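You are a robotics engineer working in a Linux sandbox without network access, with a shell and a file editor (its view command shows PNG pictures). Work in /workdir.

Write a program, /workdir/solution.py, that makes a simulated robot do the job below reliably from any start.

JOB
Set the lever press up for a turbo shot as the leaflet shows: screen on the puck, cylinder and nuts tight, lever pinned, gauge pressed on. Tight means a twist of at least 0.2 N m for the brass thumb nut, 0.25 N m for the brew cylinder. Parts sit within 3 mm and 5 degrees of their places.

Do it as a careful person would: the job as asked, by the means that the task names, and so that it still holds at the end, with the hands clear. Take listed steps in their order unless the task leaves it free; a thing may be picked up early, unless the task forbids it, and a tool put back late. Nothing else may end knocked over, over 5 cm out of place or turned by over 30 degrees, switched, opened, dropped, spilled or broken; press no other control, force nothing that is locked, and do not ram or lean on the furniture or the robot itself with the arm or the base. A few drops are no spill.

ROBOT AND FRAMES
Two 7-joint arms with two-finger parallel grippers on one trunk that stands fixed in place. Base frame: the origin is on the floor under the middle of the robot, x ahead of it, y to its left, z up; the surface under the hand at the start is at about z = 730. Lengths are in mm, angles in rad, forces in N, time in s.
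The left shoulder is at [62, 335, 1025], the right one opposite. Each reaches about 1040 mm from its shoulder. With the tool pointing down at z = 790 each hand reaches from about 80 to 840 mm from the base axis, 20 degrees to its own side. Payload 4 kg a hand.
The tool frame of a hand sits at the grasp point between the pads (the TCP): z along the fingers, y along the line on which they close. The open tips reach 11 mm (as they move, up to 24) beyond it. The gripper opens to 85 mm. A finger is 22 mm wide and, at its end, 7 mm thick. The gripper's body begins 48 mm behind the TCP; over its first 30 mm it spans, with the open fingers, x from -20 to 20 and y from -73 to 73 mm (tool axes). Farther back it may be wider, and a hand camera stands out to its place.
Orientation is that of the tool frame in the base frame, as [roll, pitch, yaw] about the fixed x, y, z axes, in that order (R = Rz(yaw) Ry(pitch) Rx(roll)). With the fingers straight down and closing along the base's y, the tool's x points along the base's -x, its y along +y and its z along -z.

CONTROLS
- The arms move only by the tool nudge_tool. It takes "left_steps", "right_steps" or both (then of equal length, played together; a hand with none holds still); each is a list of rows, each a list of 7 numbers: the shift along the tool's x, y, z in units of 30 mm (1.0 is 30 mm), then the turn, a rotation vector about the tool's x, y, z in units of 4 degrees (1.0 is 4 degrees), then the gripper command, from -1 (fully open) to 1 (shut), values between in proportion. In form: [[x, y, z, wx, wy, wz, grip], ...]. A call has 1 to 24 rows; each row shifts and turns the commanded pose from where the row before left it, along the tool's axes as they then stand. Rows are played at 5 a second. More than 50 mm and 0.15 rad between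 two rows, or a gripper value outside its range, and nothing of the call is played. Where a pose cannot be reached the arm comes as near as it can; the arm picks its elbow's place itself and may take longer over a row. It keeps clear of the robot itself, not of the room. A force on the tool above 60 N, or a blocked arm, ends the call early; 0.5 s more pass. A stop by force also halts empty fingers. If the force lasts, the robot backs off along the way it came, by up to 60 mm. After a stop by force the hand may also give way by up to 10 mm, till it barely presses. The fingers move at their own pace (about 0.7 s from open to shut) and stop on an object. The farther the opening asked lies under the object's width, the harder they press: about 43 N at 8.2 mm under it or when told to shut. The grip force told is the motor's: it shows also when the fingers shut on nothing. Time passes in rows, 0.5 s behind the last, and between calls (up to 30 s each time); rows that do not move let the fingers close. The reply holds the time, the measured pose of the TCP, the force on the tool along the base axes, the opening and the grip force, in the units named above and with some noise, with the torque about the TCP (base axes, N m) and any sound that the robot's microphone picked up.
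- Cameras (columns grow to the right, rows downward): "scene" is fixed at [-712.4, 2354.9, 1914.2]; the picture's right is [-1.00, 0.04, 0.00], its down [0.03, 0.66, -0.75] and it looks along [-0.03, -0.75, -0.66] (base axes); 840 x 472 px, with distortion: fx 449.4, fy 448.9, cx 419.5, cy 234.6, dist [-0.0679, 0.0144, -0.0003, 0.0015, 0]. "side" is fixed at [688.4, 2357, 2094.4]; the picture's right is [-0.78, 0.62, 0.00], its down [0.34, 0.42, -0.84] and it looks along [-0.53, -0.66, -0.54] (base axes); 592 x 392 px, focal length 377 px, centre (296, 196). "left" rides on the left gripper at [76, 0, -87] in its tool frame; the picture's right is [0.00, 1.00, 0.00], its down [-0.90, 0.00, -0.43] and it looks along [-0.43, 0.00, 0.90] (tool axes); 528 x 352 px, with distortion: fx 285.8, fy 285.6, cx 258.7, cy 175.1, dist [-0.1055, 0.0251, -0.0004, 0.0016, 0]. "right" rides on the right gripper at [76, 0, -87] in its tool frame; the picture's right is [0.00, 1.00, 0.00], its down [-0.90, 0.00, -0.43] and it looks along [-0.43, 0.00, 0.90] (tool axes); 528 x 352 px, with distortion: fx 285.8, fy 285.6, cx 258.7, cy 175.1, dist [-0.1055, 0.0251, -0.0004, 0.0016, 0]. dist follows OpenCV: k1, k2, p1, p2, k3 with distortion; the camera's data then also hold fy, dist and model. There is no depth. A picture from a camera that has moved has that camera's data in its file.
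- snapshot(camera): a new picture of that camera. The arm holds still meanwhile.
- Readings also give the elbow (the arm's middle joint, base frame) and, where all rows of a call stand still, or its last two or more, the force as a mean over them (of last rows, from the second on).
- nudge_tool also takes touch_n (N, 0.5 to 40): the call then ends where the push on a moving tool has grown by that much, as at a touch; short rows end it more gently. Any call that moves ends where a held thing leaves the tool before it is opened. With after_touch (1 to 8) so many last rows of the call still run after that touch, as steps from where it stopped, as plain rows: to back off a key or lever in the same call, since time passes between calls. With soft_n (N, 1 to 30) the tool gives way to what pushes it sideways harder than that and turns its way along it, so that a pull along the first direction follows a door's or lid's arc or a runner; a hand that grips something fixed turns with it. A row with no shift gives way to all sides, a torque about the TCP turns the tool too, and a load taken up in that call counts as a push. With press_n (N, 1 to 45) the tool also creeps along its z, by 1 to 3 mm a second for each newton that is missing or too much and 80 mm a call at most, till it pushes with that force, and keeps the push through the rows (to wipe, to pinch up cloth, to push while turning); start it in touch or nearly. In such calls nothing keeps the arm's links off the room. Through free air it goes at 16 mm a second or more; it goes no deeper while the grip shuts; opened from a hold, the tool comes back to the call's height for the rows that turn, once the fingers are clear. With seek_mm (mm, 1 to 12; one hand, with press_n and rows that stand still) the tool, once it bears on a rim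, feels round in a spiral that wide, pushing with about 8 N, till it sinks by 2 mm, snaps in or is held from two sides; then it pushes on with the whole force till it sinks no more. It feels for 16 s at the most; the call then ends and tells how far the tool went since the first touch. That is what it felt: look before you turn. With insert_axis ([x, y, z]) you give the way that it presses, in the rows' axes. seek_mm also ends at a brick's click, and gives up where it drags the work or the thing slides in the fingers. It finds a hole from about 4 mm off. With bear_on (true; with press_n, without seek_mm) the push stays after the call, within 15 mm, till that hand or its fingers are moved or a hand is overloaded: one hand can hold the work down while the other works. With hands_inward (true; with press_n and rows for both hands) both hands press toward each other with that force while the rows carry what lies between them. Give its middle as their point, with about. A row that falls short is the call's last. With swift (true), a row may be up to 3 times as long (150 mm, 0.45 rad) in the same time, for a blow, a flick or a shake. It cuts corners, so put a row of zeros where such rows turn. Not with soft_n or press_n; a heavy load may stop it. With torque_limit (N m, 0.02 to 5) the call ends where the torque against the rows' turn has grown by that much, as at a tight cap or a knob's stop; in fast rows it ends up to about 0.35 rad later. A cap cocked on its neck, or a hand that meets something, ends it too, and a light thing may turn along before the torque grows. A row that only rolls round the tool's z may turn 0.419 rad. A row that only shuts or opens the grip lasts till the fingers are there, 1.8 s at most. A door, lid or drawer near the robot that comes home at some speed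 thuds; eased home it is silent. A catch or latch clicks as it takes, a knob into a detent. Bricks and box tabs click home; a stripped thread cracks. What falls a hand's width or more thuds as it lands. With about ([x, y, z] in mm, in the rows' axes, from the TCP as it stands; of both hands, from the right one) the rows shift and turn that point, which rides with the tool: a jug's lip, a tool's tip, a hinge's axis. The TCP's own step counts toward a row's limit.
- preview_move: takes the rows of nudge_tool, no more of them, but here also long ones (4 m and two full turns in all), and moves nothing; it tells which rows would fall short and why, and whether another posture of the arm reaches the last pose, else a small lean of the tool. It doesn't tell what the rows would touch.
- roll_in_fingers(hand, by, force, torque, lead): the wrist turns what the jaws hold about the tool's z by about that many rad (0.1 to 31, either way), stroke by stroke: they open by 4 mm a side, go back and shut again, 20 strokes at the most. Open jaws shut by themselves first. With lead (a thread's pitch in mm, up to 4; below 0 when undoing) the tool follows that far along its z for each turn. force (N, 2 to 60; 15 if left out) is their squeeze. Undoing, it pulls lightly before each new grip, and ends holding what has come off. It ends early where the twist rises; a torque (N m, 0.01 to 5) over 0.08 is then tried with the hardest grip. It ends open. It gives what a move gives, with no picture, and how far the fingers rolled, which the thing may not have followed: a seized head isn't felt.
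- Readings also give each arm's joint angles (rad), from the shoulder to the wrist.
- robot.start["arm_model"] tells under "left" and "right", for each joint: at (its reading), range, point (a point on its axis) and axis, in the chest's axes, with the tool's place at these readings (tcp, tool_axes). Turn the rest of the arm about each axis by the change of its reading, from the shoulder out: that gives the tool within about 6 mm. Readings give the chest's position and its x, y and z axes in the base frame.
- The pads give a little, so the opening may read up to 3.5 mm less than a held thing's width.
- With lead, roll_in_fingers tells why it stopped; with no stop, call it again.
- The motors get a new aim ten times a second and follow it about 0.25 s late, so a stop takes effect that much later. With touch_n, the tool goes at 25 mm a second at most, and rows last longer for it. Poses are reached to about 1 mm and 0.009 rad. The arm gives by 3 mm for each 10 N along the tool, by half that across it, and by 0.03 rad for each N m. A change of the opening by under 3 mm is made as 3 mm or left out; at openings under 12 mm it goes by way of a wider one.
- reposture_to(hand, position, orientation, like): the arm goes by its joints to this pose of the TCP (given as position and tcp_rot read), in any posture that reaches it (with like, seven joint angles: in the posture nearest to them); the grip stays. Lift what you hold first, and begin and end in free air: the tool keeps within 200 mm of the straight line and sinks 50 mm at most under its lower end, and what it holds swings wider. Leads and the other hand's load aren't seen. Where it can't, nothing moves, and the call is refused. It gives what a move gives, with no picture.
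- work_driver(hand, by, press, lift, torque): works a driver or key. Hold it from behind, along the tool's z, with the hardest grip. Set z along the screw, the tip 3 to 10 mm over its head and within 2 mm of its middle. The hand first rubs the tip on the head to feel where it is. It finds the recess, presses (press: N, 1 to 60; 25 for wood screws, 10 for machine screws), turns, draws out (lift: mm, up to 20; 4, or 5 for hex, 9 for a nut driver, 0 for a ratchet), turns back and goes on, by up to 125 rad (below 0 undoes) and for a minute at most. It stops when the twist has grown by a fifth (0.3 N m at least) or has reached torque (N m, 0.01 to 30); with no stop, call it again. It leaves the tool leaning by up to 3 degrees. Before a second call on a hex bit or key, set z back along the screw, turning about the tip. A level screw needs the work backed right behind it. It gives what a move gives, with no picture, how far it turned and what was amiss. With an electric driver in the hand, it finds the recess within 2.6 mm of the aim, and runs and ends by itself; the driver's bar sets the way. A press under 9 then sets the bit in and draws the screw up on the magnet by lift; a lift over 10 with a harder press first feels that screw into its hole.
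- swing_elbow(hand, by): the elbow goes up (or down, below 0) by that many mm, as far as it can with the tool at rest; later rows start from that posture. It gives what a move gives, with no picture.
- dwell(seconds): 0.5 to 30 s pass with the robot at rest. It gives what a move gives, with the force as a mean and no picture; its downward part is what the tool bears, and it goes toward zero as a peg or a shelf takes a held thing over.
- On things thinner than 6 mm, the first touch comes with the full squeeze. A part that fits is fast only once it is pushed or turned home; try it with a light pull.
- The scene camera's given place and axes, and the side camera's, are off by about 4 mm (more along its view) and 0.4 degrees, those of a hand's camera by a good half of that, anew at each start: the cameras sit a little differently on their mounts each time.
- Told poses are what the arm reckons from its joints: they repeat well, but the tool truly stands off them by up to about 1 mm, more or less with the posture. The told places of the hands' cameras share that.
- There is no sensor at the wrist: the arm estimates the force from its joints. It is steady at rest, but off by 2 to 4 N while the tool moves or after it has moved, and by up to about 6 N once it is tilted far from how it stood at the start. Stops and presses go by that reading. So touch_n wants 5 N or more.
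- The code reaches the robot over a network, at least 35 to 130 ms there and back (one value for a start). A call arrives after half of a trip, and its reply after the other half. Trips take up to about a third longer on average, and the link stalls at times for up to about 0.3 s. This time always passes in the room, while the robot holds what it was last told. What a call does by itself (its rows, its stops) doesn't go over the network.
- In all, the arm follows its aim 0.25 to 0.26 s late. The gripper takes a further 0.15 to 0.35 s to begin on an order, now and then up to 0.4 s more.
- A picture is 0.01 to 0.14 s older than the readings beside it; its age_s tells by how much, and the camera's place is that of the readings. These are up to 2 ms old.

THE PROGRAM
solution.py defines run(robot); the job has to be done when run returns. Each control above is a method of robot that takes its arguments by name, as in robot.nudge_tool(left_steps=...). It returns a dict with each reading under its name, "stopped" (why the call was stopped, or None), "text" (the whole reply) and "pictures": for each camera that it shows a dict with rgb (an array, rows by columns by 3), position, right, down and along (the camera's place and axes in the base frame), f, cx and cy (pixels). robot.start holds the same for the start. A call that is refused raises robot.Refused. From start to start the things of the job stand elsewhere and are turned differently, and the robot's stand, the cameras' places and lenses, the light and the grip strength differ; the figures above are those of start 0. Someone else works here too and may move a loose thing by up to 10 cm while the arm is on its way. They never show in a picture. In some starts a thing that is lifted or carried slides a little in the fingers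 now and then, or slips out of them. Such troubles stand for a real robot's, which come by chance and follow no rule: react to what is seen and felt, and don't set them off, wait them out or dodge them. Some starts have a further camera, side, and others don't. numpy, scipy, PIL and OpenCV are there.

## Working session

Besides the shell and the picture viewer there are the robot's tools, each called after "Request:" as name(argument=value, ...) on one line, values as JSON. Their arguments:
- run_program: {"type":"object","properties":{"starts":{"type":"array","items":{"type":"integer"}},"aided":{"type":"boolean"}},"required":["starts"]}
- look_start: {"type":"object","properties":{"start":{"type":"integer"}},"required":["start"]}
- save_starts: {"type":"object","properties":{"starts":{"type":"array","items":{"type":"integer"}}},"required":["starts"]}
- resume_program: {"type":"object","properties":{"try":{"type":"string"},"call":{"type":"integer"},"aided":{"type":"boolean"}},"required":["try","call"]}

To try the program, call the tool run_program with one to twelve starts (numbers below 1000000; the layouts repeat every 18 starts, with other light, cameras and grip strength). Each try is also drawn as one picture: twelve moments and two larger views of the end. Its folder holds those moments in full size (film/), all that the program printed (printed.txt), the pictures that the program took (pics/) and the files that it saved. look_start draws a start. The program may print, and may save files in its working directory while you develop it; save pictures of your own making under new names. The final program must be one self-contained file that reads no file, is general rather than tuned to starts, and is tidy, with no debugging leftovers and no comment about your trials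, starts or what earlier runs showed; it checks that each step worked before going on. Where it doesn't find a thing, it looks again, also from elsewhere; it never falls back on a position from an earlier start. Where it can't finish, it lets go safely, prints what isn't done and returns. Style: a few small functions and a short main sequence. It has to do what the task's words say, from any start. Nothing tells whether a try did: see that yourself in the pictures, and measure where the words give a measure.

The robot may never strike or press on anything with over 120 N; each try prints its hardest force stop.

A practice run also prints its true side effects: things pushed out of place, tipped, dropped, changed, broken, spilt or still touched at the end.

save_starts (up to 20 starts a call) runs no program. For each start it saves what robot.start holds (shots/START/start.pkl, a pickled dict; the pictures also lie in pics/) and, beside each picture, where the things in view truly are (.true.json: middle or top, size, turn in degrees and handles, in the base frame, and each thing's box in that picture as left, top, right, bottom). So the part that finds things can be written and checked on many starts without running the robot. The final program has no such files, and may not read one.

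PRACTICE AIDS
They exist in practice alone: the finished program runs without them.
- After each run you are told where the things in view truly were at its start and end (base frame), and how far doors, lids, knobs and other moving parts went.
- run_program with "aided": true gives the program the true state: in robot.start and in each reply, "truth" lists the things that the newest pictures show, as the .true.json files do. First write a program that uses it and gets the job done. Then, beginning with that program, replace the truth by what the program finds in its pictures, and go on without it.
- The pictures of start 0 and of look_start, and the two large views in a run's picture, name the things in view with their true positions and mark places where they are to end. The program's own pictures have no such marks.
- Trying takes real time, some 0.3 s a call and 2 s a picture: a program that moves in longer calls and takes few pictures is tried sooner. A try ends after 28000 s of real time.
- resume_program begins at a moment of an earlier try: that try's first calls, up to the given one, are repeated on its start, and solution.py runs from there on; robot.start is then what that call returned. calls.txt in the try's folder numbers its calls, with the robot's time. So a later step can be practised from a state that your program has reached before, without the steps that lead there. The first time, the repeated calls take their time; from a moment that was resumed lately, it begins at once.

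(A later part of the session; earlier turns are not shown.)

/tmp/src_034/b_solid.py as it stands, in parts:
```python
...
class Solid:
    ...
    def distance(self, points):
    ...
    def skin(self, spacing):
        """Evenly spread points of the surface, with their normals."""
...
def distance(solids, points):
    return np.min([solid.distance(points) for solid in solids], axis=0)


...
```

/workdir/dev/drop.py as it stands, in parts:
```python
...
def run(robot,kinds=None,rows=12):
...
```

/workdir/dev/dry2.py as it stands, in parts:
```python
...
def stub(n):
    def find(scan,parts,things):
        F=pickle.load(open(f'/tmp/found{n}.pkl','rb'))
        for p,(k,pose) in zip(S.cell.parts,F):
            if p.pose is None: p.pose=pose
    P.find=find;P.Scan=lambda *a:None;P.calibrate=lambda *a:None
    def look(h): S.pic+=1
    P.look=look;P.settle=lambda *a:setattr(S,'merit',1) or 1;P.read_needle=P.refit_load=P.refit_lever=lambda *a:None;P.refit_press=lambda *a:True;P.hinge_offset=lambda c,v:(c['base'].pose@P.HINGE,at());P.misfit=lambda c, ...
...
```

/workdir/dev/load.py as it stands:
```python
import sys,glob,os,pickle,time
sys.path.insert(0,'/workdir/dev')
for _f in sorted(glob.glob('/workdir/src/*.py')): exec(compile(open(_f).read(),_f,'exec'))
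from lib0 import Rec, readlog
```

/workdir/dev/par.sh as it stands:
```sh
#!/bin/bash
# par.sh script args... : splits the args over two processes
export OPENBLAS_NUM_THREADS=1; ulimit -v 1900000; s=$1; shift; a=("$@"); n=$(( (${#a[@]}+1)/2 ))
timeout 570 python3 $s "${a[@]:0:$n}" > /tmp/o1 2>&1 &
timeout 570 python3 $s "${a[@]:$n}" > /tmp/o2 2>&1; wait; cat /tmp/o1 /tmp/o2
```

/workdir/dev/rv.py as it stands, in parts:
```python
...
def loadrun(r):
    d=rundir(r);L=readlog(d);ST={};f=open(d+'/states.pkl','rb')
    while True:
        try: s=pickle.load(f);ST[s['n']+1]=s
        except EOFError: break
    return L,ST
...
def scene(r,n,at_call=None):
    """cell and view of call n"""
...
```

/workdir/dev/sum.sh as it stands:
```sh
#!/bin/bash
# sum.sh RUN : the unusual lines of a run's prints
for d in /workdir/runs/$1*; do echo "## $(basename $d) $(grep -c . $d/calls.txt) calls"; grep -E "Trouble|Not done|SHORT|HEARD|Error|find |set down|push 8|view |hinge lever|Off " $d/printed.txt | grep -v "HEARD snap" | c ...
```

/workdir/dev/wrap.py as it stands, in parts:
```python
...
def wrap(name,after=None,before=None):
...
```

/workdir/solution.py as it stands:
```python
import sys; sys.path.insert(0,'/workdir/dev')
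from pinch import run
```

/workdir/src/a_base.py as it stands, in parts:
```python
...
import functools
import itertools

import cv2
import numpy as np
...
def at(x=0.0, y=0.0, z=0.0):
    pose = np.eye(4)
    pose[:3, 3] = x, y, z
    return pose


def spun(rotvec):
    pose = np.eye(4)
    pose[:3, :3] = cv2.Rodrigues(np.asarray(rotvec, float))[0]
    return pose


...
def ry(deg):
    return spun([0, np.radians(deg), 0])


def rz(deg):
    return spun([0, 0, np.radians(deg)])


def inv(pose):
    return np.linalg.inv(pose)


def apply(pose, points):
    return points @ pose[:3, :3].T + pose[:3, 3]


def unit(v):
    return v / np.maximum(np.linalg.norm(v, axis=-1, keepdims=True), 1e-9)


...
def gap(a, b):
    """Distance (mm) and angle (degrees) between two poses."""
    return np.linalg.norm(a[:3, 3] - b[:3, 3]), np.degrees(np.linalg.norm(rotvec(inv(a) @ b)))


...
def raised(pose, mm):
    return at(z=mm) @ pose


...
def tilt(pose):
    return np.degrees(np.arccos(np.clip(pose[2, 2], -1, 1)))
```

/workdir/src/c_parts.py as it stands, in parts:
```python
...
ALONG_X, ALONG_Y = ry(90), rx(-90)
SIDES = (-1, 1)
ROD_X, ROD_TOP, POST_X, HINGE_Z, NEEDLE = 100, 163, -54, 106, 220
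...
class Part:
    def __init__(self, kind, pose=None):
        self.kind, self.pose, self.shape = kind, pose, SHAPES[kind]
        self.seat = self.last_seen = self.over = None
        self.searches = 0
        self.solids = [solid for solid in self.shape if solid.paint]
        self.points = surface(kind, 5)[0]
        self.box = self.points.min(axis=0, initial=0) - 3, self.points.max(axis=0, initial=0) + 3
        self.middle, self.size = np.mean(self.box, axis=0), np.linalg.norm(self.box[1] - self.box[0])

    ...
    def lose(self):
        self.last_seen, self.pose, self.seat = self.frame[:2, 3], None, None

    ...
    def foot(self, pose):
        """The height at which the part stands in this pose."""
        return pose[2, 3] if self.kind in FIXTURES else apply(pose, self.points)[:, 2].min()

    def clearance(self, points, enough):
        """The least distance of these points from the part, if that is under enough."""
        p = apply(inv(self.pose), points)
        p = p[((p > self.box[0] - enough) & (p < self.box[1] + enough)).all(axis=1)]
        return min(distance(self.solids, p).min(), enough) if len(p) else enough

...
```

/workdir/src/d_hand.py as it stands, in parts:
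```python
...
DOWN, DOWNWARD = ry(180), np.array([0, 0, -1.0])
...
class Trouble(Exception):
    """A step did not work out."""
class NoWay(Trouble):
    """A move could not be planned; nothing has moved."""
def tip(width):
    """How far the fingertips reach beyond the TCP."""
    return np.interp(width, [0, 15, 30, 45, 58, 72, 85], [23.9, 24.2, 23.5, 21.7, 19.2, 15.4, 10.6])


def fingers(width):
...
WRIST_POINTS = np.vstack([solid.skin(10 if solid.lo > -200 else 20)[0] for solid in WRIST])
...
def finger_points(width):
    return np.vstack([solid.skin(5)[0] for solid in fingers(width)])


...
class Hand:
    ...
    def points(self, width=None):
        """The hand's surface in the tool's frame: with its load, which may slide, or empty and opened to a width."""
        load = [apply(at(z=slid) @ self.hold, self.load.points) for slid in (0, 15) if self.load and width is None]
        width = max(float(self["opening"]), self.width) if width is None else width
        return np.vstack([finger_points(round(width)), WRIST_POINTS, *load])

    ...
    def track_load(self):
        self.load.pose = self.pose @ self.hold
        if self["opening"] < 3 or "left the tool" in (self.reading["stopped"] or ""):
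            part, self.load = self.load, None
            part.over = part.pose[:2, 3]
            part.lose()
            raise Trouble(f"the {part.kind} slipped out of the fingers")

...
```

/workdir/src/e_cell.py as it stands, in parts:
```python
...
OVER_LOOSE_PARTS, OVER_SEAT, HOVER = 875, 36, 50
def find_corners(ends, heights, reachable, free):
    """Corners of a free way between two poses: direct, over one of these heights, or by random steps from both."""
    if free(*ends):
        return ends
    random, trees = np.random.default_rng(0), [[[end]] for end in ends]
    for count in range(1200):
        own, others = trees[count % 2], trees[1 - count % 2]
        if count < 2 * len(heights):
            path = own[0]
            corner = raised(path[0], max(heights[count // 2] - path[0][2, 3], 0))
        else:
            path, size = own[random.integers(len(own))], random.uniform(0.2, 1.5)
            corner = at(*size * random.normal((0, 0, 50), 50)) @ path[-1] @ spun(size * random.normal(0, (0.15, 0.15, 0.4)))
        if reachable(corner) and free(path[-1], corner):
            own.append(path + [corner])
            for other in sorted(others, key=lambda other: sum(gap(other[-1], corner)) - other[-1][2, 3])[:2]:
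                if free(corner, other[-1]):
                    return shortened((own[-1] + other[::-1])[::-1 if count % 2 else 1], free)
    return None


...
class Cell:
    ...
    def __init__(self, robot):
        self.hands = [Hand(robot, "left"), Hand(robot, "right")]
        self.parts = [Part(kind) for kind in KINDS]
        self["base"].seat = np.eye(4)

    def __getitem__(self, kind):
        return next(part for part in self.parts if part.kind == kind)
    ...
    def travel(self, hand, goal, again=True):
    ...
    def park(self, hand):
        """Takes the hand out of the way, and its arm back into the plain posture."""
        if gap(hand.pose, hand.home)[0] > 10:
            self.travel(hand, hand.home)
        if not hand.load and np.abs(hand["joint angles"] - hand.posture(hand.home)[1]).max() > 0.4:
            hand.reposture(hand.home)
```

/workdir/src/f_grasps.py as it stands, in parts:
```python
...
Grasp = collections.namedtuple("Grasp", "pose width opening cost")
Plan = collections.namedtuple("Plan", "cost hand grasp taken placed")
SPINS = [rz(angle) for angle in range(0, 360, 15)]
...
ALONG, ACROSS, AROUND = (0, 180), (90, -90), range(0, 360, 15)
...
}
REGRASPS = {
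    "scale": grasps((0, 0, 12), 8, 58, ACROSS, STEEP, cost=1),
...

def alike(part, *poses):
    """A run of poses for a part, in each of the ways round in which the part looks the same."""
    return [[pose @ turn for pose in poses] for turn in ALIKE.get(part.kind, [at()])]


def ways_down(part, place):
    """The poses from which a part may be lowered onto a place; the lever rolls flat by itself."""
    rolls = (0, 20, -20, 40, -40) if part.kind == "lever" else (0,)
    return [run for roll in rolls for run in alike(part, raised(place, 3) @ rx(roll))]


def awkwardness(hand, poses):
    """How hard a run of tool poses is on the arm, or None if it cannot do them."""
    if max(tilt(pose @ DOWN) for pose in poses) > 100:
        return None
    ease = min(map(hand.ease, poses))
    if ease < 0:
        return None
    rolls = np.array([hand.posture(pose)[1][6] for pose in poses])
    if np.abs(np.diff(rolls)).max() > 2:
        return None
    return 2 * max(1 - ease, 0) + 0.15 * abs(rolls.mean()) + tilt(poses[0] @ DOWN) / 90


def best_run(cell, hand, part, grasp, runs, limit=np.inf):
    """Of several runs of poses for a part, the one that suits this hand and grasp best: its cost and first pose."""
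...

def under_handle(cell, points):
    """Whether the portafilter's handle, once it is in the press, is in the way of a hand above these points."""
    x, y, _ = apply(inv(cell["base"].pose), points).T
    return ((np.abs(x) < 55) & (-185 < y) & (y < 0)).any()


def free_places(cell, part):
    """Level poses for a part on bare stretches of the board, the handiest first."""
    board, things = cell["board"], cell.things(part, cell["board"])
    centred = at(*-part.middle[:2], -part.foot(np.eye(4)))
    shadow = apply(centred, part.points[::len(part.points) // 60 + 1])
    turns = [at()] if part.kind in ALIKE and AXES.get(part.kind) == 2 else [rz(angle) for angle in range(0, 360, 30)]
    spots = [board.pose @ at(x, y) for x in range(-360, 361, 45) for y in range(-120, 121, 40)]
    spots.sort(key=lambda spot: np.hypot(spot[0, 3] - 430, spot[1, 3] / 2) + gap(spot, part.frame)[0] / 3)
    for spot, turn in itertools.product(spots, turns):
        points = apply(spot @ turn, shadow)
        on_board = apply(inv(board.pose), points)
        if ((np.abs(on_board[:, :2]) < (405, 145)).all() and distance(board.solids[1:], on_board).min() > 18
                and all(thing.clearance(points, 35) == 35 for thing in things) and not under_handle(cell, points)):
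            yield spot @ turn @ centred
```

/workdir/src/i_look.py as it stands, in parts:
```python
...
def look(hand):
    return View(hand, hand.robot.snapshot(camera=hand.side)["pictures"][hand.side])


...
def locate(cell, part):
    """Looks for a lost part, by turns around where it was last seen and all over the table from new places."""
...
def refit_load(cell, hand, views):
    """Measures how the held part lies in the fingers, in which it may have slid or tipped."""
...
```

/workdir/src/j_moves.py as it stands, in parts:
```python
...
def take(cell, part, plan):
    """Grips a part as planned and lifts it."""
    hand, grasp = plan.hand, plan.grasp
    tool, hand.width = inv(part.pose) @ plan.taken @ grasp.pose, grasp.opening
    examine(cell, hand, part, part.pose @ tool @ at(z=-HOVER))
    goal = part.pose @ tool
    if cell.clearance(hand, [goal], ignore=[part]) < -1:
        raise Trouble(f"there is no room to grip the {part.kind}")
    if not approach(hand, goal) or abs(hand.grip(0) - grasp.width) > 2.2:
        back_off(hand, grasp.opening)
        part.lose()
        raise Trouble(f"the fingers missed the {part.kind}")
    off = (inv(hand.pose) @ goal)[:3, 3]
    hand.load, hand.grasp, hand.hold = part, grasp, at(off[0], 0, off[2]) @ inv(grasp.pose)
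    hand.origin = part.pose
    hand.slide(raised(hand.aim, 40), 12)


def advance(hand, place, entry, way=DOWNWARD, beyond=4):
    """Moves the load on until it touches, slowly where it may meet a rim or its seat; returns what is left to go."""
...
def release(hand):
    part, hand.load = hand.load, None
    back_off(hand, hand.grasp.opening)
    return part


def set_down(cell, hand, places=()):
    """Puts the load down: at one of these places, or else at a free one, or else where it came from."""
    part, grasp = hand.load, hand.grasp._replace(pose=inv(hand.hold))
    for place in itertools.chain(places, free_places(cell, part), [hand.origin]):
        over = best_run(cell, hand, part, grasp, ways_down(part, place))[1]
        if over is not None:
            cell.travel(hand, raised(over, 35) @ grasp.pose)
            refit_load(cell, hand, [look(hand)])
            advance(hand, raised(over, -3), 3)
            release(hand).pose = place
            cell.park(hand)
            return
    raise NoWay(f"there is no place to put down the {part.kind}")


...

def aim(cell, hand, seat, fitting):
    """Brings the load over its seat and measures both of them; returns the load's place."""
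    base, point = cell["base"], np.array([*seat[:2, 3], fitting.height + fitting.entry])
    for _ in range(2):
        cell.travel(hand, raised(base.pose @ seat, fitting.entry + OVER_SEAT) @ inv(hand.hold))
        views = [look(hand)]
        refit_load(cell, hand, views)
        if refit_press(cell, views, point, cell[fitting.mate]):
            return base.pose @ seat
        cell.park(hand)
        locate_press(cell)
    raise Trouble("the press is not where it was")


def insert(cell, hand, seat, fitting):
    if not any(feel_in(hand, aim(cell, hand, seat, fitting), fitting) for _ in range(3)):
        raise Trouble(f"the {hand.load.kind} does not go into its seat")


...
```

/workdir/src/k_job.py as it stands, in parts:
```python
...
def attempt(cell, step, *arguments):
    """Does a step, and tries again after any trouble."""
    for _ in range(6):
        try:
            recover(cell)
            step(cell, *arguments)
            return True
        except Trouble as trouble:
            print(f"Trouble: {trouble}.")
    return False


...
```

```bash
cd /workdir; cat > dev/build.sh <<'EOF'
#!/bin/bash
# builds the self-contained solution.py from src/
cd /workdir; cat src/*.py > solution.py; python3 -c "import ast;ast.parse(open('solution.py').read())" && wc -l solution.py
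EOF
cat > dev/stub.sh <<'EOF'
#!/bin/bash
# stub.sh 'args' : solution.py = logging wrapper
printf "import sys; sys.path.insert(0,'/workdir/dev')\nimport wrap\ndef run(robot): wrap.run(robot%s)\n" "${1:+, $1}" > /workdir/solution.py; cat /workdir/solution.py
EOF
chmod +x dev/*.sh; dev/build.sh; cat dev/why.py dev/rv2.py dev/drop.py; grep -h "left the tool" runs/03[2-6]*/printed.txt | head
```

```text
1805 solution.py
"""why.py RUN/call:kind ... : which grasps could take the part as it was known at the first look after that call"""
import sys; sys.path.insert(0,'/workdir/dev')
from rv import *
def cellat(r,n,kind):
    L,ST=loadrun(r);ok=lambda m:all(p[1] is not None for p in ST[m]['parts'] if p[0]==kind)
    m=next((m for m in sorted(ST) if m>=n and ok(m)),None) or max(m for m in ST if ok(m))
    c,v=scene(r,m)
    for h in c.hands: h.reading=dict(h.reading);h.reading[h.side+'_position']=h.home[:3,3].tolist();h.reading[h.side+'_tcp_rot']=Rotation.from_matrix(h.home[:3,:3]).as_euler('xyz').tolist();h.aim=h.home;h.load=None
    return c,m
if __name__=='__main__':
  for a in sys.argv[1:]:
    r,a=a.split('/');n,kind=a.split(':');c,m=cellat(r,int(n),kind)
    for p in [p for p in c.parts if p.kind==kind]:
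        print('##',r,m,kind,p.frame[:3,3].round(),'tilt %.0f'%tilt(p.pose),'near',[(t.kind,round(d)) for t in c.things(p,c['board']) if (d:=t.clearance(apply(p.pose,p.points),60))<60])
        for name,G in (('G',GRASPS[kind]),('R',REGRASPS[kind])):
            out=[]
            for g in G:
                best=None
                for h in c.hands:
                    for (pose,) in alike(p,p.pose):
                        T=[pose@g.pose,pose@g.pose@at(z=-HOVER)]
                        if awkwardness(h,T) is not None:
                            room=c.clearance(h,T,g.opening,[p],8);best=room if best is None else max(best,room)
                out.append('-' if best is None else '%.1f'%best)
            print(name,' '.join(out))
"""like rv.py for several runs: RUN/call:kinds:zoom"""
import sys; sys.path.insert(0,'/workdir/dev')
from rv import *
ims=[]
for a in sys.argv[1:]:
    r,a=a.split('/');n,kinds,z=(a.split(':')+['',''])[:3];c,v=scene(r,int(n));T=c.things()
    ps=[p for p in T if p.kind in kinds.split(',')] if kinds else [p for p in T if p.kind not in('board','leaflet')]
    if z:
        uv=v.project(apply(ps[0].pose,ps[0].middle));r=int(z);box=(uv[0]-r,uv[1]-r*2/3,uv[0]+r,uv[1]+r*2/3)
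    else: box=(0,0,528,352)
    ims.append(draw(v,ps,T,size=750 if len(sys.argv)<6 else 500,box=box))
cv2.imwrite('/workdir/v/a.png',tile(ims,1 if len(ims)==1 else 2 if len(ims)<5 else 3))
"""drops each part once on its way to the (unbuilt) press, then finds it, takes it as for the press, and puts it down"""
import sys; sys.path.insert(0,'/workdir/dev')
import wrap
from wrap import P,S,log,np,at,raised,inv
def fetch(cell,part):
    f=P.FITTINGS[part.kind];x={'pillar':100,'nut':100}.get(part.kind,0)*(1 if part is cell[part.kind] else -1)
    place=cell['base'].pose@at(x,0,f.height);runs=P.alike(part,raised(place,1),raised(place,f.entry+P.OVER_SEAT))
    if part.kind in('lever','pin'):
        if part.pose is None: P.locate(cell,part)
        plan=P.prepare(cell,part,*P.plan_hinge(cell)[part.kind=='pin'])
    else: plan=P.prepare(cell,part,runs)
    P.take(cell,part,plan);h=plan.hand
    if S.drop: cell.travel(h,raised(plan.placed,f.entry+P.OVER_SEAT)@inv(h.hold));S.drop=None
    P.set_down(cell,h)
def run(robot,kinds=None,rows=12):
    robot=wrap.Robot(robot);S.states=open('states.pkl','wb');S.random=np.random.default_rng(int(robot.start['pictures']['left']['rgb'].sum()));S.rows=rows
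    seen=set()
    def dropping(part):
        new=part not in seen;seen.add(part);return new
    S.dropping=dropping
    cell=P.Cell(robot)
    for h in reversed(cell.hands): h.reposture(h.home)
    P.attempt(cell,P.get_ready);res=[]
    parts=[p for p in cell.parts if p.kind not in P.FIXTURES and (not kinds or p.kind in kinds)];S.random.shuffle(parts)
    for p in parts:
        step=lambda cell,kind:fetch(cell,p);step.__name__='fetch'
        try: ok=P.attempt(cell,step,p.kind)
        except Exception: wrap.traceback.print_exc(file=sys.stdout);ok=None
        log('RESULT',p.kind,ok);res.append((p.kind,ok))
    P.attempt(cell,P.recover);print(res)
110  251    STOP in row 6 (right hand): the held thing left the tool; the commanded pose is now the measured one
 59  150    STOP in row 5 (left hand): the held thing left the tool; the commanded pose is now the measured one
400  947    STOP in row 10 (left hand): the held thing left the tool; the commanded pose is now the measured one
```

Request:
run_program(starts=[41,60])

```text
start 41: the program ran to its end; ended at 1049 s after 488 calls; force stops 0; side effects: none; picture: runs/041_start41/film.png
truly, at the start (base frame, mm): press base middle [504.0, -52.0, 822.0], turned -89.0 degrees; slim scale middle [404.0, 131.0, 747.0], turned -89.0 degrees; shot glass middle [366.0, 330.0, 771.0], turned -131.0 degrees; walnut pillar middle [601.0, 324.0, 795.0], turned -89.0 degrees; walnut pillar middle [602.0, 262.0, 795.0], turned -89.0 degrees; red press bridge middle [513.0, 228.0, 805.0], turned -89.0 degrees; press portafilter middle [432.0, -229.0, 762.0], turned -89.0 degrees; tamped basket middle [391.0, -324.0, 752.0], turned -89.0 degrees; small puck screen middle [392.0, -416.0, 753.0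], turned -89.0 degrees; press piston middle [523.0, -458.0, 783.0], turned -131.0 degrees; press lever middle [617.0, -265.0, 759.0], turned -89.0 degrees; hinge pin middle [355.0, -72.0, 748.0], turned 148.0 degrees; brass thumb nut middle [654.0, 322.0, 744.0], turned 159.0 degrees; brass thumb nut middle [617.0, 94.0, 747.0], turned -101.0 degrees; brew cylinder middle [542.0, -334.0, 768.0], turned -46.0 degrees; pressure gauge middle [656.0, -447.0, 751.0], turned 52.0 degrees
truly, at the end (base frame, mm): press base middle [504.0, -52.0, 822.0], turned -89.0 degrees; slim scale middle [500.0, -52.0, 771.0], turned -91.0 degrees; shot glass middle [511.0, -52.0, 810.0], turned -161.0 degrees; walnut pillar middle [513.0, -153.0, 819.0], turned -134.0 degrees; walnut pillar middle [511.0, 47.0, 819.0], turned -73.0 degrees; red press bridge middle [512.0, -52.0, 931.0], turned -90.0 degrees; press portafilter middle [458.0, -52.0, 886.0], turned -91.0 degrees; tamped basket middle [512.0, -53.0, 898.0], turned -45.0 degrees; press piston middle [512.0, -52.0, 956.0], turned -86.0 degrees; press lever middle [511.0, -97.0, 979.0], turned -90.0 degrees; hinge pin middle [506.0, 2.0, 981.0], turned -90.0 degrees; brass thumb nut middle [513.0, -152.0, 893.0], turned 167.0 degrees; brass thumb nut middle [511.0, 48.0, 893.0], turned -144.0 degrees; brew cylinder middle [512.0, -53.0, 929.0], turned -11.0 degrees; pressure gauge middle [512.0, -52.0, 1002.0], turned -90.0 degrees; red towel middle [445.0, 550.0, 749.0], its own corners [[466.0, 573.0, 731.0], [509.0, 450.0, 732.0], [468.0, 443.0, 731.0], [345.0, 610.0, 731.0]], 32% lying open
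Trouble: the glass is not where it was.

start 60: the program ran to its end; ended at 1088 s after 465 calls; force stops 0; side effects: none; picture: runs/041_start60/film.png
truly, at the start (base frame, mm): press base middle [442.0, -2.0, 822.0], turned -88.0 degrees; slim scale middle [302.0, 142.0, 747.0], turned 175.0 degrees; shot glass middle [312.0, 374.0, 771.0], turned 129.0 degrees; walnut pillar middle [530.0, 377.0, 795.0], turned -88.0 degrees; walnut pillar middle [532.0, 315.0, 795.0], turned -88.0 degrees; red press bridge middle [444.0, 278.0, 805.0], turned -88.0 degrees; press portafilter middle [375.0, -180.0, 762.0], turned -88.0 degrees; tamped basket middle [326.0, -286.0, 752.0], turned -124.0 degrees; small puck screen middle [340.0, -368.0, 753.0], turned -88.0 degrees; press piston middle [481.0, -362.0, 783.0], turned 153.0 degrees; press lever middle [561.0, -211.0, 759.0], turned -88.0 degrees; hinge pin middle [602.0, 63.0, 738.0], turned 23.0 degrees; brass thumb nut middle [593.0, 219.0, 742.0], turned 10.0 degrees; brass thumb nut middle [555.0, 161.0, 747.0], turned -144.0 degrees; brew cylinder middle [467.0, -258.0, 768.0], turned -87.0 degrees; pressure gauge middle [585.0, -397.0, 751.0], turned -123.0 degrees
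truly, at the end (base frame, mm): press base middle [443.0, -1.0, 822.0], turned -88.0 degrees; slim scale middle [438.0, -1.0, 771.0], turned -88.0 degrees; shot glass middle [451.0, -1.0, 810.0], turned 72.0 degrees; walnut pillar middle [454.0, -102.0, 819.0], turned -133.0 degrees; walnut pillar middle [448.0, 98.0, 819.0], turned -70.0 degrees; red press bridge middle [450.0, -2.0, 931.0], turned -88.0 degrees; press portafilter middle [397.0, -3.0, 886.0], turned -89.0 degrees; tamped basket middle [451.0, -3.0, 898.0], turned -125.0 degrees; small puck screen middle [451.0, -2.0, 905.0], turned -26.0 degrees; press piston middle [451.0, -2.0, 956.0], turned -159.0 degrees; press lever middle [451.0, -47.0, 979.0], turned -89.0 degrees; hinge pin middle [444.0, 52.0, 981.0], turned -89.0 degrees; brass thumb nut middle [454.0, -101.0, 893.0], turned -46.0 degrees; brass thumb nut middle [447.0, 99.0, 893.0], turned 164.0 degrees; brew cylinder middle [451.0, -3.0, 929.0], turned -65.0 degrees; pressure gauge middle [451.0, -2.0, 1002.0], turned -88.0 degrees
Trouble: the scale is not where it was.
```

```bash
cd /workdir; cp solution.py dev/fallback_041.py; cat dev/rv.py; cat dev/dsum.py; ls runs | tail -12
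```

```text
"""python3 dev/rv.py RUN call[:kinds][:zoom] ... -> v/a.png ; pictures of a wrapped run with the state (before that look) drawn in"""
import sys; sys.path.insert(0,'/workdir/dev')
from data import *
import wrap
def rundir(r): return glob.glob(f'/workdir/runs/{r}*')[0] if not r.startswith('/') else r
@functools.lru_cache(1)
def loadrun(r):
    d=rundir(r);L=readlog(d);ST={};f=open(d+'/states.pkl','rb')
    while True:
        try: s=pickle.load(f);ST[s['n']+1]=s
        except EOFError: break
    return L,ST
AM=pickle.load(open('/workdir/shots/71/start.pkl','rb'))['arm_model']
@functools.cache
def woods(r):
    import load
    H,V=getviews(rundir(r));shots.cache_clear();f=load.fit;load.fit=lambda *a:0
    for h in H.values(): load.calibrate(h,V[:12])
    load.fit=f;return [H['left'].wood,H['right'].wood]
def scene(r,n,at_call=None):
    """cell and view of call n"""
    L,ST=loadrun(r);last=next(x for name,k,x in L[n::-1] if 'left_position' in x)
    class R: start=dict(last,arm_model=AM)
    c=Cell(R);st=ST[at_call or n]
    for p,(k,pose,seat,ls) in zip(c.parts,st['parts']): p.pose,p.seat,p.last_seen=pose,seat,ls
    for h,m,(l,hold,g,w) in zip(c.hands,st['mounts'],st['hands']): h.mount=m;h.load=None if l is None else c.parts[l];h.hold=hold;h.grasp=g and Grasp(*g);h.width=w
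    for h,w in zip(c.hands,st.get('woods') or woods(r)): h.wood=w
    side=L[n][1]['camera'];h=c.hands[side=='right'];v=View(h,L[n][2]['pictures'][side]);v.name=str(n);v.truth=L[n][2].get('truth')
    return c,v
if __name__=='__main__':
    ims=[]
    for a in sys.argv[2:]:
        n,kinds,z=(a.split(':')+['',''])[:3];c,v=scene(sys.argv[1],int(n));T=c.things()
        ps=[p for p in T if p.kind in kinds.split(',')] if kinds else [p for p in T if p.kind not in('board','leaflet')]
        if z:
            uv=v.project(apply(ps[0].pose,ps[0].middle));r=int(z);box=(uv[0]-r,uv[1]-r*2/3,uv[0]+r,uv[1]+r*2/3)
        else: box=(0,0,528,352)
        ims.append(draw(v,ps if kinds!='-' else [],T,size=750,box=box))
    cv2.imwrite('/workdir/v/a.png',tile(ims,2 if len(ims)>1 else 1))
"""dsum.py RUN [all]: condensed story of each failed (or all) fetch of a drop test"""
import sys,glob,re
for d in sorted(glob.glob(f'/workdir/runs/{sys.argv[1]}*')):
    blocks=open(d+'/printed.txt').read().split('=====')
    for b in blocks[1:]:
        if 'RESULT' not in b: continue
        ok=re.search(r'RESULT (\w+) (\w+)',b)
        if len(sys.argv)>2 and sys.argv[2]!='all' and ok[1] not in sys.argv[2].split(','): continue
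        if ok[2]=='True' and len(sys.argv)<3: continue
        print('##',d[-11:],ok[1],ok[2]);seen=set()
        for l in b.split('\n'):
            if re.search('Trouble|find |Error|SHORT|STOP|set down',l) and 'DROP TEST' not in l and not('slipped' in l and not seen):
                l=re.sub(r'find \d+s missing','find',re.sub(r'^ *(\d+) +\d+ ',r'\1 ',l)).replace('Trouble: ','! ').replace("'",'');k=re.sub(r'^\d+ ','',l)
                k=re.sub(r'\d\b','',k)
                if k not in seen: print('  ',l[:150])
                seen.add(k)
036_start42
037_start45
037_start46
037_start47
037_start48
037_start49
037_start50
038_start44
039_start44
040_start44
041_start41
041_start60
```

```bash
cd /workdir; python3 - <<'EOF'
import re
p='src/f_grasps.py';s=open(p).read()
a=s.index('REGRASPS = {');b=s.index('def alike(')
s=s[:a]+'''PINCHES = {
    "scale": [(at(0, y, 7) @ rz(90), 58, None) for y in (0, -15, 15)],
    "glass": [(at(z=24), 54, rz)],
    "pillar": [(at(z=z), 21.5, rz) for z in (60, 75, 90)],
    "bridge": [(at(POST_X, 0, z) @ rz(turn), width, None) for z in (45, 90) for turn, width in ((0, 12.5), (90, 16))]
    + [(at(60 * k, 0, 6), 21.6, None) for k in SIDES],
    "nut": [(at(z=9), 27.5, rz)],
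    "portafilter": [(at(0, y, 32) @ ALONG_Y, 21, rz) for y in (-68, -85)] + [(at(z=23), 68, rz)],
    "basket": [(at(z=21), 59.3, rz), (at(z=6), 53.2, rz)],
    "screen": [(at(z=1), 49, rz)],
    "cylinder": [(at(z=z), 57.4, rz) for z in (30, 45)] + [(at(z=6), 69.2, rz)],
    "piston": [(at(z=76), 11, rz), (at(z=33), 16, rz), (at(z=7), 44.6, rz)],
    "lever": [(at(x), 22, None) for x in (65, 90)] + [(at(x) @ ALONG_X, 22, rz) for x in (112, 130, 150)],
    "pin": [(at(y=-15) @ ALONG_Y, 15.6, rz), (at(), 42, None)],
    "gauge": [(at(z=15), 39.3, rz)],
}
STEEPEST = 55


'''+s[b:]
a=s.index('def ways_down(');b=s.index('def awkwardness(')
s=s[:a]+s[b:]
a=s.index('def under_handle(')
s=s[:a]+'''def least_tilted(grasp):
    """The attitude nearest to upright in which a part can be put down with this grasp."""
    return spun(unit(np.cross(grasp.pose[:3, 2], DOWNWARD)) * np.radians(max(tilt(grasp.pose @ DOWN) - STEEPEST, 0)))


def random_grasp(part, random):
    """Some grasp across one of the places where a part can be pinched; on a round place, from any side."""
    frame, width, round_ = random.choice(PINCHES[part.kind])
    depth, shift, spare = random.uniform(1.5, 14), random.uniform(-7, 7), random.uniform(6, 18)
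    turn = rz(random.uniform(0, 360) if round_ else random.choice(ALONG))
    pose = frame @ turn @ ry(random.uniform(0, 360)) @ at(shift, 0, depth - tip(width))
    cost = max(7 - depth, 0) / 4 + abs(shift) / 20 + max(12 - spare, 0) / 6 + gap(frame, at(*part.middle))[0] / 80
    return Grasp(pose, width, min(width + spare, 85), cost)


def improvise(cell, part):
    """A plan to take a part however it lies, and so that it can be put down as nearly upright as may be."""
    plans = []
    for _ in range(6000):
        grasp, (taken,) = random_grasp(part, cell.random), cell.random.choice(alike(part, part.pose))
        if tilt(taken @ grasp.pose @ DOWN) < 65:
            cost = grasp.cost + tilt(grasp.pose @ DOWN) / 90 + tilt(least_tilted(grasp)) / 15
            plans += [Plan(cost, hand, grasp, taken, None) for hand in cell.hands]
    best = Plan(np.inf, None, None, None, None)
    for plan in sorted(plans, key=lambda plan: plan.cost):
        if plan.cost < best.cost:
            taking, taken = best_run(cell, plan.hand, part, plan.grasp, [[plan.taken]], best.cost - plan.cost)
            if taken is not None and fits_around(part, plan.grasp):
                best = plan._replace(cost=plan.cost + taking)
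    return best if best.hand else None


def fits_around(part, grasp):
    """Whether the hand meets the part with nothing but its pads, also as it puts the part down."""
    def room(width, back):
        return distance(part.solids, apply(grasp.pose @ at(z=-back), np.vstack([finger_points(width), WRIST_POINTS]))).min()

    attitude, wide = least_tilted(grasp), round(grasp.opening)
    lowest = apply(attitude @ grasp.pose, np.vstack([finger_points(round(grasp.width)), WRIST_POINTS]))[:, 2].min()
    return (lowest > part.foot(attitude) + 1.5 and room(round(grasp.width), 0) > -1
            and all(room(wide, back) > 2 for back in range(0, HOVER, 8)))


'''+s[a:]
a=s.index('def free_places(')
s=s[:a]+'''def free_places(cell, hand):
    """Poses on bare stretches of the board into which a hand can put its load, the handiest first."""
    part, grasp, board = hand.load, hand.grasp._replace(pose=inv(hand.hold)), cell["board"]
    centred = least_tilted(grasp) @ at(*-part.middle)
    centred, things = raised(centred, -part.foot(centred)), cell.things(part, board)
    shadow = apply(centred, part.points[::len(part.points) // 100 + 1])
    spots = [board.pose @ at(x, y) for x in range(-375, 376, 30) for y in range(-120, 121, 30)]
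    spots.sort(key=lambda spot: np.hypot(spot[0, 3] - 430, spot[1, 3] / 2) + gap(spot, part.frame)[0] / 3)
    for room, spot, turn in itertools.product((32, 14), spots, SPINS[::2]):
        points, place = apply(spot @ turn, shadow), spot @ turn @ centred
        on_board = apply(inv(board.pose), points)
        if ((np.abs(on_board[:, :2]) < (410, 150)).all() and not under_handle(cell, points)
                and distance(board.solids[1:], on_board).min() > room / 2
                and all(thing.clearance(points, room) == room for thing in things)
                and best_run(cell, hand, part, grasp, [[raised(place, 5)]], 60 / room + 1.5)[1] is not None):
            yield place
'''
s=s.replace(', None) for y in (0, -15, 15)',', False) for y in (0, -15, 15)').replace('width, None) for z','width, False) for z').replace('21.6, None)','21.6, False)').replace('22, None)','22, False)').replace('42, None)','42, False)').replace(', rz)',', True)')
open(p,'w').write(s)

p='src/j_moves.py';s=open(p).read()
a=s.index('def set_down(');b=s.index('def aim(')
s=s[:a]+'''def set_down(cell, hand, suits=lambda: True):
    """Puts the load down at a free place, if possible at one that suits what is to come."""
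    part, places = hand.load, []
    for part.pose in list(itertools.islice(free_places(cell, hand), 150))[::3]:
        places.append(part.pose)
        if suits():
            places.reverse()
            break
    hand.track_load()
    for place in places[:4] + [hand.origin]:
        with contextlib.suppress(NoWay):
            cell.travel(hand, raised(place, 35) @ inv(hand.hold))
            refit_load(cell, hand, [look(hand)])
            advance(hand, place, 3)
            release(hand).pose = place
            part.misses = 0
            if part.leans:
                part.lose()
            return cell.park(hand)
    raise NoWay(f"there is no way to put down the {part.kind}")


def move(cell, part, suits=lambda: True):
    """Takes a part however it lies and puts it down upright, or more nearly so."""
    plan = improvise(cell, part)
    if not plan:
        part.lose()
        raise Trouble(f"no hand can take the {part.kind} as it lies")
    take(cell, part, plan)
    set_down(cell, plan.hand, suits)


def prepare(cell, part, runs, hands=None, styles=None):
    """A plan to bring a part through one of these runs; if there is none, it is first put somewhere handier."""
    planned = functools.partial(choose, cell, part, runs, hands, styles)
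    for _ in range(4):
        if part.pose is None:
            locate(cell, part)
        plan = part.misses < 3 and planned()
        if plan:
            return plan
        move(cell, part, planned)
    raise Trouble(f"the {part.kind} does not come to lie handily")


'''+s[b:]
s=s.replace('''    tool, hand.width = inv(part.pose) @ plan.taken @ grasp.pose, grasp.opening
''','''    tool, hand.width = inv(part.pose) @ plan.taken @ grasp.pose, grasp.opening
    part.misses += 1
''').replace('''    hand.origin = part.pose
''','''    hand.origin, part.misses = part.pose, 0
''').replace('''            part.misses = 0
            if part.leans''','''            if part.leans''')
open(p,'w').write(s)
p='src/c_parts.py';s=open(p).read();s=s.replace('self.searches = 0','self.searches = self.misses = 0');open(p,'w').write(s)
p='src/e_cell.py';s=open(p).read();s=s.replace('''        self["base"].seat = np.eye(4)
''','''        self["base"].seat = np.eye(4)
        self.random = Random(0)
''');open(p,'w').write(s)
p='src/a_base.py';s=open(p).read();s=s.replace('import itertools\n','import itertools\nfrom random import Random\n');open(p,'w').write(s)
p='src/k_job.py';s=open(p).read();s=s.replace('for _ in range(6):\n        try:\n            recover','for _ in range(9):\n        try:\n            recover');open(p,'w').write(s)
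EOF
cat > dev/why.py <<'EOF'
"""why.py RUN/call:kind ... : how the part could be taken as it was known at the first look after that call"""
import sys; sys.path.insert(0,'/workdir/dev')
from rv import *
def cellat(r,n,kind):
    L,ST=loadrun(r);ok=lambda m:all(p[1] is not None for p in ST[m]['parts'] if p[0]==kind)
    m=next((m for m in sorted(ST) if m>=n and ok(m)),None) or max(m for m in ST if ok(m))
    c,v=scene(r,m)
    for h in c.hands: h.reading=dict(h.reading);h.reading[h.side+'_position']=h.home[:3,3].tolist();h.reading[h.side+'_tcp_rot']=Rotation.from_matrix(h.home[:3,:3]).as_euler('xyz').tolist();h.aim=h.home;h.load=None;h.reading[h.side+'_opening']=85
    return c,m
if __name__=='__main__':
  for a in sys.argv[1:]:
    r,a=a.split('/');n,kind=a.split(':');c,m=cellat(r,int(n),kind)
    for p in [p for p in c.parts if p.kind==kind]:
        print('##',r,m,kind,p.frame[:3,3].round(),'tilt %.0f'%tilt(p.pose),'near',[(t.kind,round(d)) for t in c.things(p,c['board']) if (d:=t.clearance(apply(p.pose,p.points),60))<60])
        t=time.process_time();pl=improvise(c,p);t=time.process_time()-t
        if not pl: print('   none %.1fs'%t);continue
        g=pl.grasp;T=pl.taken@g.pose;h=pl.hand
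        h.load,h.grasp,h.hold=p,g,inv(g.pose);t2=time.process_time();F=list(itertools.islice(free_places(c,h),150));t2=time.process_time()-t2;h.load=None
        print('   cost %.1f/%.1f'%(pl.cost,g.cost),h.side,'w',g.width,'spare %.0f'%(g.opening-g.width),'tip',(g.pose@at(z=tip(g.width)))[:3,3].round(),'lean %.0f->%.0f'%(tilt(T@DOWN),tilt(g.pose@DOWN)),'room %.1f'%c.clearance(h,[T],g.opening,[p]),'%.1fs'%t,'places',len(F),'%.1fs'%t2)
EOF
python3 dev/dsum.py 037 | cut -c1-130 | grep -v "^   !" | head -70
```

```text
## 037_start45 gauge False
   112 find [] [(gauge, 649, -410, 741, 0)] true [[(648, -416, 744, 38)]]
   150 find []  true []
   157 find [gauge] [] true [[(658, -410, 750, 90)]]
   185 find [gauge]  true [[(658, -410, 750, 90)]]
## 037_start45 pin False
   265 find [] [(pin, 407, 180, 761, 90)] true [[(407, 180, 761, 90)]]
   293 find [gauge]  true [[(658, -410, 750, 90)]]
   328 find []  true []
## 037_start45 cylinder False
   356 find [cylinder] [] true [[(570, 79, 796, 98)]]
   384 find [cylinder, gauge]  true [[(570, 79, 796, 98)], [(658, -410, 750, 90)]]
## 037_start45 scale False
   594 find [] [(scale, 447, 165, 759, 26)] true [[(446, 164, 760, 27)]]
   622 find [cylinder, gauge]  true [[(570, 79, 796, 98)], [(658, -410, 750, 90)]]
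## 037_start45 lever False
   816 find [] [(lever, 711, -120, 741, 12)] true [[(712, -122, 741, 158)]]
   849 find [cylinder, gauge]  true [[(570, 79, 796, 98)], [(658, -410, 750, 90)]]
   884 find [cylinder]  true [[(570, 79, 796, 98)]]
## 037_start45 screen False
   942 find [] [(screen, 469, -171, 741, 0)] true [[(470, -171, 741, 180)]]
   970 find [cylinder]  true [[(570, 79, 796, 98)]]
   1006 find [cylinder, gauge]  true [[(570, 79, 796, 98)], [(658, -410, 750, 90)]]
## 037_start46 pin False
   189 find [pin]  true [[(323, 86, 748, 0)]]
   245 find []  true []
   280 find [] [(pin, 321, 87, 748, 0)] true [[(323, 86, 748, 0)]]
   318 find [pin]  true [[(178, 5, 54, 45)]]
## 037_start46 screen False
   335 find [] [(screen, 349, -420, 731, 0)] true [[(349, -420, 731, 180)]]
   363 find [pin]  true [[(178, 5, 54, 45)]]
   370 find [] [(screen, 348, -419, 731, 0)] true [[(349, -420, 731, 180)]]
## 037_start46 bridge False
   794 find [] [(bridge, 494, 181, 810, 4)] true [[(496, 189, 811, 10)]]
## 037_start46 lever False
## 037_start46 cylinder False
## 037_start46 basket False
## 037_start46 nut False
## 037_start47 nut False
   145 find [nut] [] true [[(721, 472, 744, 140)]]
   173 find []  true []
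## 037_start47 lever False
   248 find [] [(lever, 545, -130, 753, 33)] true [[(545, -132, 752, 145)]]
   276 find []  true []
## 037_start47 bridge False
   338 find [] [(bridge, 516, 94, 801, 66)] true [[(604, 123, 759, 115)]]
   366 find []  true []
   401 find [bridge]  true [[(604, 123, 759, 115)]]
## 037_start47 pin False
   547 find [] [(pin, 652, 77, 737, 0)] true [[(653, 76, 738, 140)]]
   575 find []  true []
   610 find [bridge]  true [[(604, 123, 759, 115)]]
## 037_start47 screen False
   742 find [] [(screen, 473, -181, 741, 0)] true [[(473, -181, 741, 180)]]
   770 find [bridge]  true [[(598, 162, 774, 100)]]
## 037_start48 cylinder False
   121 find [cylinder] [] true [[(435, -147, 807, 116)]]
   149 find [cylinder]  true [[(435, -147, 807, 116)]]
## 037_start48 pin False
   297 find [pin] [] true [[(526, 36, 772, 113)]]
   325 find [cylinder, pin]  true [[(435, -147, 807, 116)], [(526, 36, 772, 113)]]
## 037_start48 piston False
   503 find [] [(piston, 475, -405, 751, 110)] true [[(475, -406, 751, 110)]]
   531 find [pin]  true [[(526, 36, 772, 113)]]
   538 find [] [(piston, 475, -405, 753, 106)] true [[(475, -406, 751, 110)]]
   571 find [pin]  true [[]]
## 037_start48 pillar False
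   588 find [pillar] [] true [[(464, 128, 819, 0), (567, 338, 795, 0)]]
   616 find [pillar, pin]  true [[(464, 128, 819, 0), (567, 338, 795, 0)], [(526, 36, 772, 113)]]
## 037_start48 scale False
```

```bash
cd /workdir; sed -i 's/^wrap(.set_down.*$/wrap("set_down",lambda r,b,cell,hand,*a:log("set down",b.kind,b.pose is not None and b.frame[:3,3].round(),"cpu %.0f"%S.cpu),lambda cell,hand,*a:hand.load)\nwrap("improvise",lambda r,b,cell,part:log("improvise",part.kind,"tilt %.0f"%tilt(part.pose),r and (r.hand.side,round(r.cost,1),r.grasp.width,"lean %.0f->%.0f"%(tilt(r.taken@r.grasp.pose@P.DOWN),tilt(r.grasp.pose@P.DOWN))),"cpu %.0f"%S.cpu))/' dev/wrap.py; sed -i 's/set down|/set down|improvise|/' dev/sum.sh; bash dev/par.sh dev/why.py 037_start45/265:pin 037_start45/594:scale 037_start45/30:lever 037_start45/816:lever 037_start46/794:bridge 037_start47/248:lever 037_start47/547:pin 037_start48/503:piston 036_start42/100:glass 037_start45/942:screen
```

```text
## 037_start45 386 pin [406. 180. 761.] tilt 90 near [('base', 59), ('scale', 11), ('nut', 24)]
   none 6.4s
## 037_start45 779 scale [447. 165. 761.] tilt 26 near [('base', 1), ('bridge', 50), ('nut', 18), ('pin', 1), ('glass', 13)]
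   cost 3.1/0.8 right w 58 spare 17 tip [-0. 14.  2.] lean 26->1 room 2.2 7.5s places 44 1.7s
## 037_start45 32 lever [ 712. -119.  739.] tilt 14 near []
   none 7.5s
## 037_start45 818 lever [ 711. -120.  741.] tilt 12 near []
   none 6.8s
## 037_start46 796 bridge [494. 181. 810.] tilt 4 near [('base', -6), ('scale', 20), ('nut', 22), ('glass', 48)]
   cost 1.0/0.9 left w 12.5 spare 16 tip [-52.  -0.  82.] lean 3->0 room 25.0 0.9s places 10 0.7s
## 037_start47 368 lever [ 544. -129.  751.] tilt 34 near [('base', 5), ('cylinder', 50)]
   cost 4.1/2.0 right w 22 spare 17 tip [153.  -1.  -2.] lean 9->27 room 3.3 3.6s places 26 0.9s
## 037_start47 710 pin [652.  78. 738.] tilt 0 near [('leaflet', 9)]
   cost 3.3/1.5 right w 42 spare 14 tip [-4.  0. -2.] lean 40->5 room 5.1 3.0s places 150 2.4s
## 037_start48 540 piston [ 475. -405.  753.] tilt 106 near [('gauge', 20)]
   cost 2.7/0.6 right w 16 spare 17 tip [ 0.  5. 32.] lean 47->67 room 7.8 1.2s places 138 3.2s
Traceback (most recent call last):
  File "/workdir/dev/why.py", line 12, in <module>
    r,a=a.split('/');n,kind=a.split(':');c,m=cellat(r,int(n),kind)
                                             ~~~~~~^^^^^^^^^^^^^^^
  File "/workdir/dev/why.py", line 5, in cellat
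    L,ST=loadrun(r);ok=lambda m:all(p[1] is not None for p in ST[m]['parts'] if p[0]==kind)
         ~~~~~~~^^^
  File "/workdir/dev/rv.py", line 8, in loadrun
    d=rundir(r);L=readlog(d);ST={};f=open(d+'/states.pkl','rb')
                  ~~~~~~~^^^
  File "/workdir/dev/lib0.py", line 49, in readlog
    f=open(d+'/log.pkl','rb');L=[]
FileNotFoundError: [Errno 2] No such file or directory: '/workdir/runs/036_start42/log.pkl'
```

```bash
cd /workdir; python3 - <<'EOF'
p='src/f_grasps.py';s=open(p).read()
a=s.index('def least_tilted(');b=s.index('def under_handle(')
s=s[:a]+'''def least_tilted(part, grasp):
    """The attitude nearest to upright in which a part can be put down with this grasp."""
    axis, hand = unit(np.cross(grasp.pose[:3, 2], DOWNWARD)), apply(grasp.pose, hand_points(grasp.opening))
    attitudes = (spun(axis * np.radians(angle)) for angle in np.arange(max(tilt(grasp.pose @ DOWN) - 55, 0), 180, 6))
    return next((pose for pose in attitudes if apply(pose, hand)[:, 2].min() > part.foot(pose) - 1.5), at())


def pinched(part, pinch, style):
    """The grasp across a pinch with this turn about it, lean, depth, shift along the pads and spare opening."""
    (frame, width, is_round), (turn, lean, depth, shift, spare) = pinch, style
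    pose = frame @ rz(turn if is_round else 180 * round(turn / 180)) @ ry(lean) @ at(shift, 0, depth - tip(width))
    cost = max(7 - depth, 0) / 4 + abs(shift) / 20 + max(12 - spare, 0) / 6
    return Grasp(pose, width, min(width + spare, 85), cost + np.linalg.norm(frame[:3, 3] - part.middle) / 80)


def rated(cell, hand, part, taken, grasp):
    """The plan to take a part with this grasp; it costs 100 and more if the hand has no room."""
    tools = [taken @ grasp.pose, taken @ grasp.pose @ at(z=-HOVER)]
    cost = awkwardness(hand, tools)
    if cost is None:
        return Plan(np.inf, hand, grasp, taken, None)
    room = cell.clearance(hand, tools, grasp.opening, [part], 8)
    closing = [(grasp.width + 1.5, 0)] + [(grasp.opening - 4, back) for back in (0, 12, 25)]
    around = min(part.clearance(apply(tools[0] @ at(z=-back), hand_points(width)), 1) for width, back in closing)
    clash = max(0.5 - room, 0) + max(-around, 0)
    cost += grasp.cost + (8 - room) / 3 + tilt(grasp.pose @ DOWN) / 90 + tilt(least_tilted(part, grasp)) / 15
    return Plan(cost + (100 + 3 * clash) * (clash > 0), hand, grasp, taken, None)


def improvise(cell, part):
    """A plan to take a part however it lies: the best of many random grasps, which are varied to get better."""
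    low, high = np.array([(-400, -400, 1.5, -7, 6), (400, 400, 14, 7, 18)])
    pinches, poses, random, tried = PINCHES[part.kind], alike(part, part.pose), cell.random, []
    for count in range(6000):
        if count < 5000 or not tried:
            hand, pinch, (taken,) = (options[random.integers(len(options))] for options in (cell.hands, pinches, poses))
            style = random.uniform(low, high)
            if len(tried) >= 400 or tilt(taken @ pinched(part, pinch, style).pose @ DOWN) > random.uniform(10, 80):
                continue
        else:
            plan, pinch, style = sorted(tried, key=lambda entry: entry[0].cost)[random.integers(len(tried)) // 40]
            hand, taken = plan.hand, plan.taken
            style = (style + random.uniform() * random.normal(0, (12, 12, 3, 3, 3))).clip(low, high)
        tried.append((rated(cell, hand, part, taken, pinched(part, pinch, style)), pinch, style))
    return min((plan for plan, _, _ in tried if plan.cost < 100), key=lambda plan: plan.cost, default=None)


'''+s[b:]
s=s.replace('STEEPEST = 55\n','').replace('least_tilted(grasp) @ at(*-part','least_tilted(part, grasp) @ at(*-part')
open(p,'w').write(s)
p='src/d_hand.py';s=open(p).read()
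s=s.replace('''@functools.cache
def finger_points(width):
    return np.vstack([solid.skin(5)[0] for solid in fingers(width)])
''','''@functools.cache
def finger_points(width):
    return np.vstack([solid.skin(5)[0] for solid in fingers(width)])


def hand_points(width):
    return np.vstack([finger_points(round(width * 2) / 2), WRIST_POINTS])
''').replace('np.vstack([finger_points(round(width)), WRIST_POINTS, *load])','np.vstack([hand_points(width), *load])')
open(p,'w').write(s)
p='src/e_cell.py';s=open(p).read();s=s.replace('Random(0)','np.random.default_rng(0)');open(p,'w').write(s)
p='src/a_base.py';s=open(p).read();s=s.replace('from random import Random\n','');open(p,'w').write(s)
EOF
bash dev/par.sh dev/why.py 037_start45/265:pin 037_start45/594:scale 037_start45/30:lever 037_start45/816:lever 037_start46/794:bridge 037_start47/248:lever 037_start47/547:pin 037_start48/503:piston 037_start45/942:screen
```

```text
## 037_start45 386 pin [406. 180. 761.] tilt 90 near [('base', 59), ('scale', 11), ('nut', 24)]
   cost 5.0/1.8 right w 15.6 spare 18 tip [ -0. -12.  -5.] lean 43->47 room 3.7 7.2s places 150 3.6s
## 037_start45 779 scale [447. 165. 761.] tilt 26 near [('base', 1), ('bridge', 50), ('nut', 18), ('pin', 1), ('glass', 13)]
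   cost 2.8/1.6 right w 58 spare 18 tip [ 0. 15.  5.] lean 26->0 room 5.3 6.0s places 44 1.7s
## 037_start45 32 lever [ 712. -119.  739.] tilt 14 near []
   cost 5.7/2.1 right w 22 spare 18 tip [123.   1.   2.] lean 29->35 room 0.6 5.8s places 8 0.9s
## 037_start45 818 lever [ 711. -120.  741.] tilt 12 near []
   cost 3.9/2.1 right w 22 spare 17 tip [151.  -0.  -2.] lean 1->12 room 3.6 5.7s places 8 0.9s
## 037_start46 796 bridge [494. 181. 810.] tilt 4 near [('base', -6), ('scale', 20), ('nut', 22), ('glass', 48)]
   cost 0.8/0.7 left w 12.5 spare 18 tip [-54.   0.  34.] lean 2->2 room 25.0 7.9s places 10 0.7s
## 037_start47 368 lever [ 544. -129.  751.] tilt 34 near [('base', 5), ('cylinder', 50)]
   cost 2.2/1.3 right w 22 spare 18 tip [131.  -2.  -3.] lean 2->33 room 8.0 6.3s places 29 0.9s
## 037_start47 710 pin [652.  78. 738.] tilt 0 near [('leaflet', 9)]
   cost 2.4/1.0 right w 42 spare 18 tip [ 5.  0. -7.] lean 6->21 room 4.8 5.5s places 150 3.2s
## 037_start48 540 piston [ 475. -405.  753.] tilt 106 near [('gauge', 20)]
   cost 1.9/0.5 right w 44.6 spare 17 tip [ 2. -6.  4.] lean 54->57 room 8.6 6.3s places 34 3.3s
## 037_start45 928 screen [ 440. -308.  754.] tilt 0 near [('basket', 50)]
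   cost 0.1/0.1 right w 49 spare 18 tip [ 0. -0. -6.] lean 0->0 room 11.7 5.9s places 150 2.5s
```

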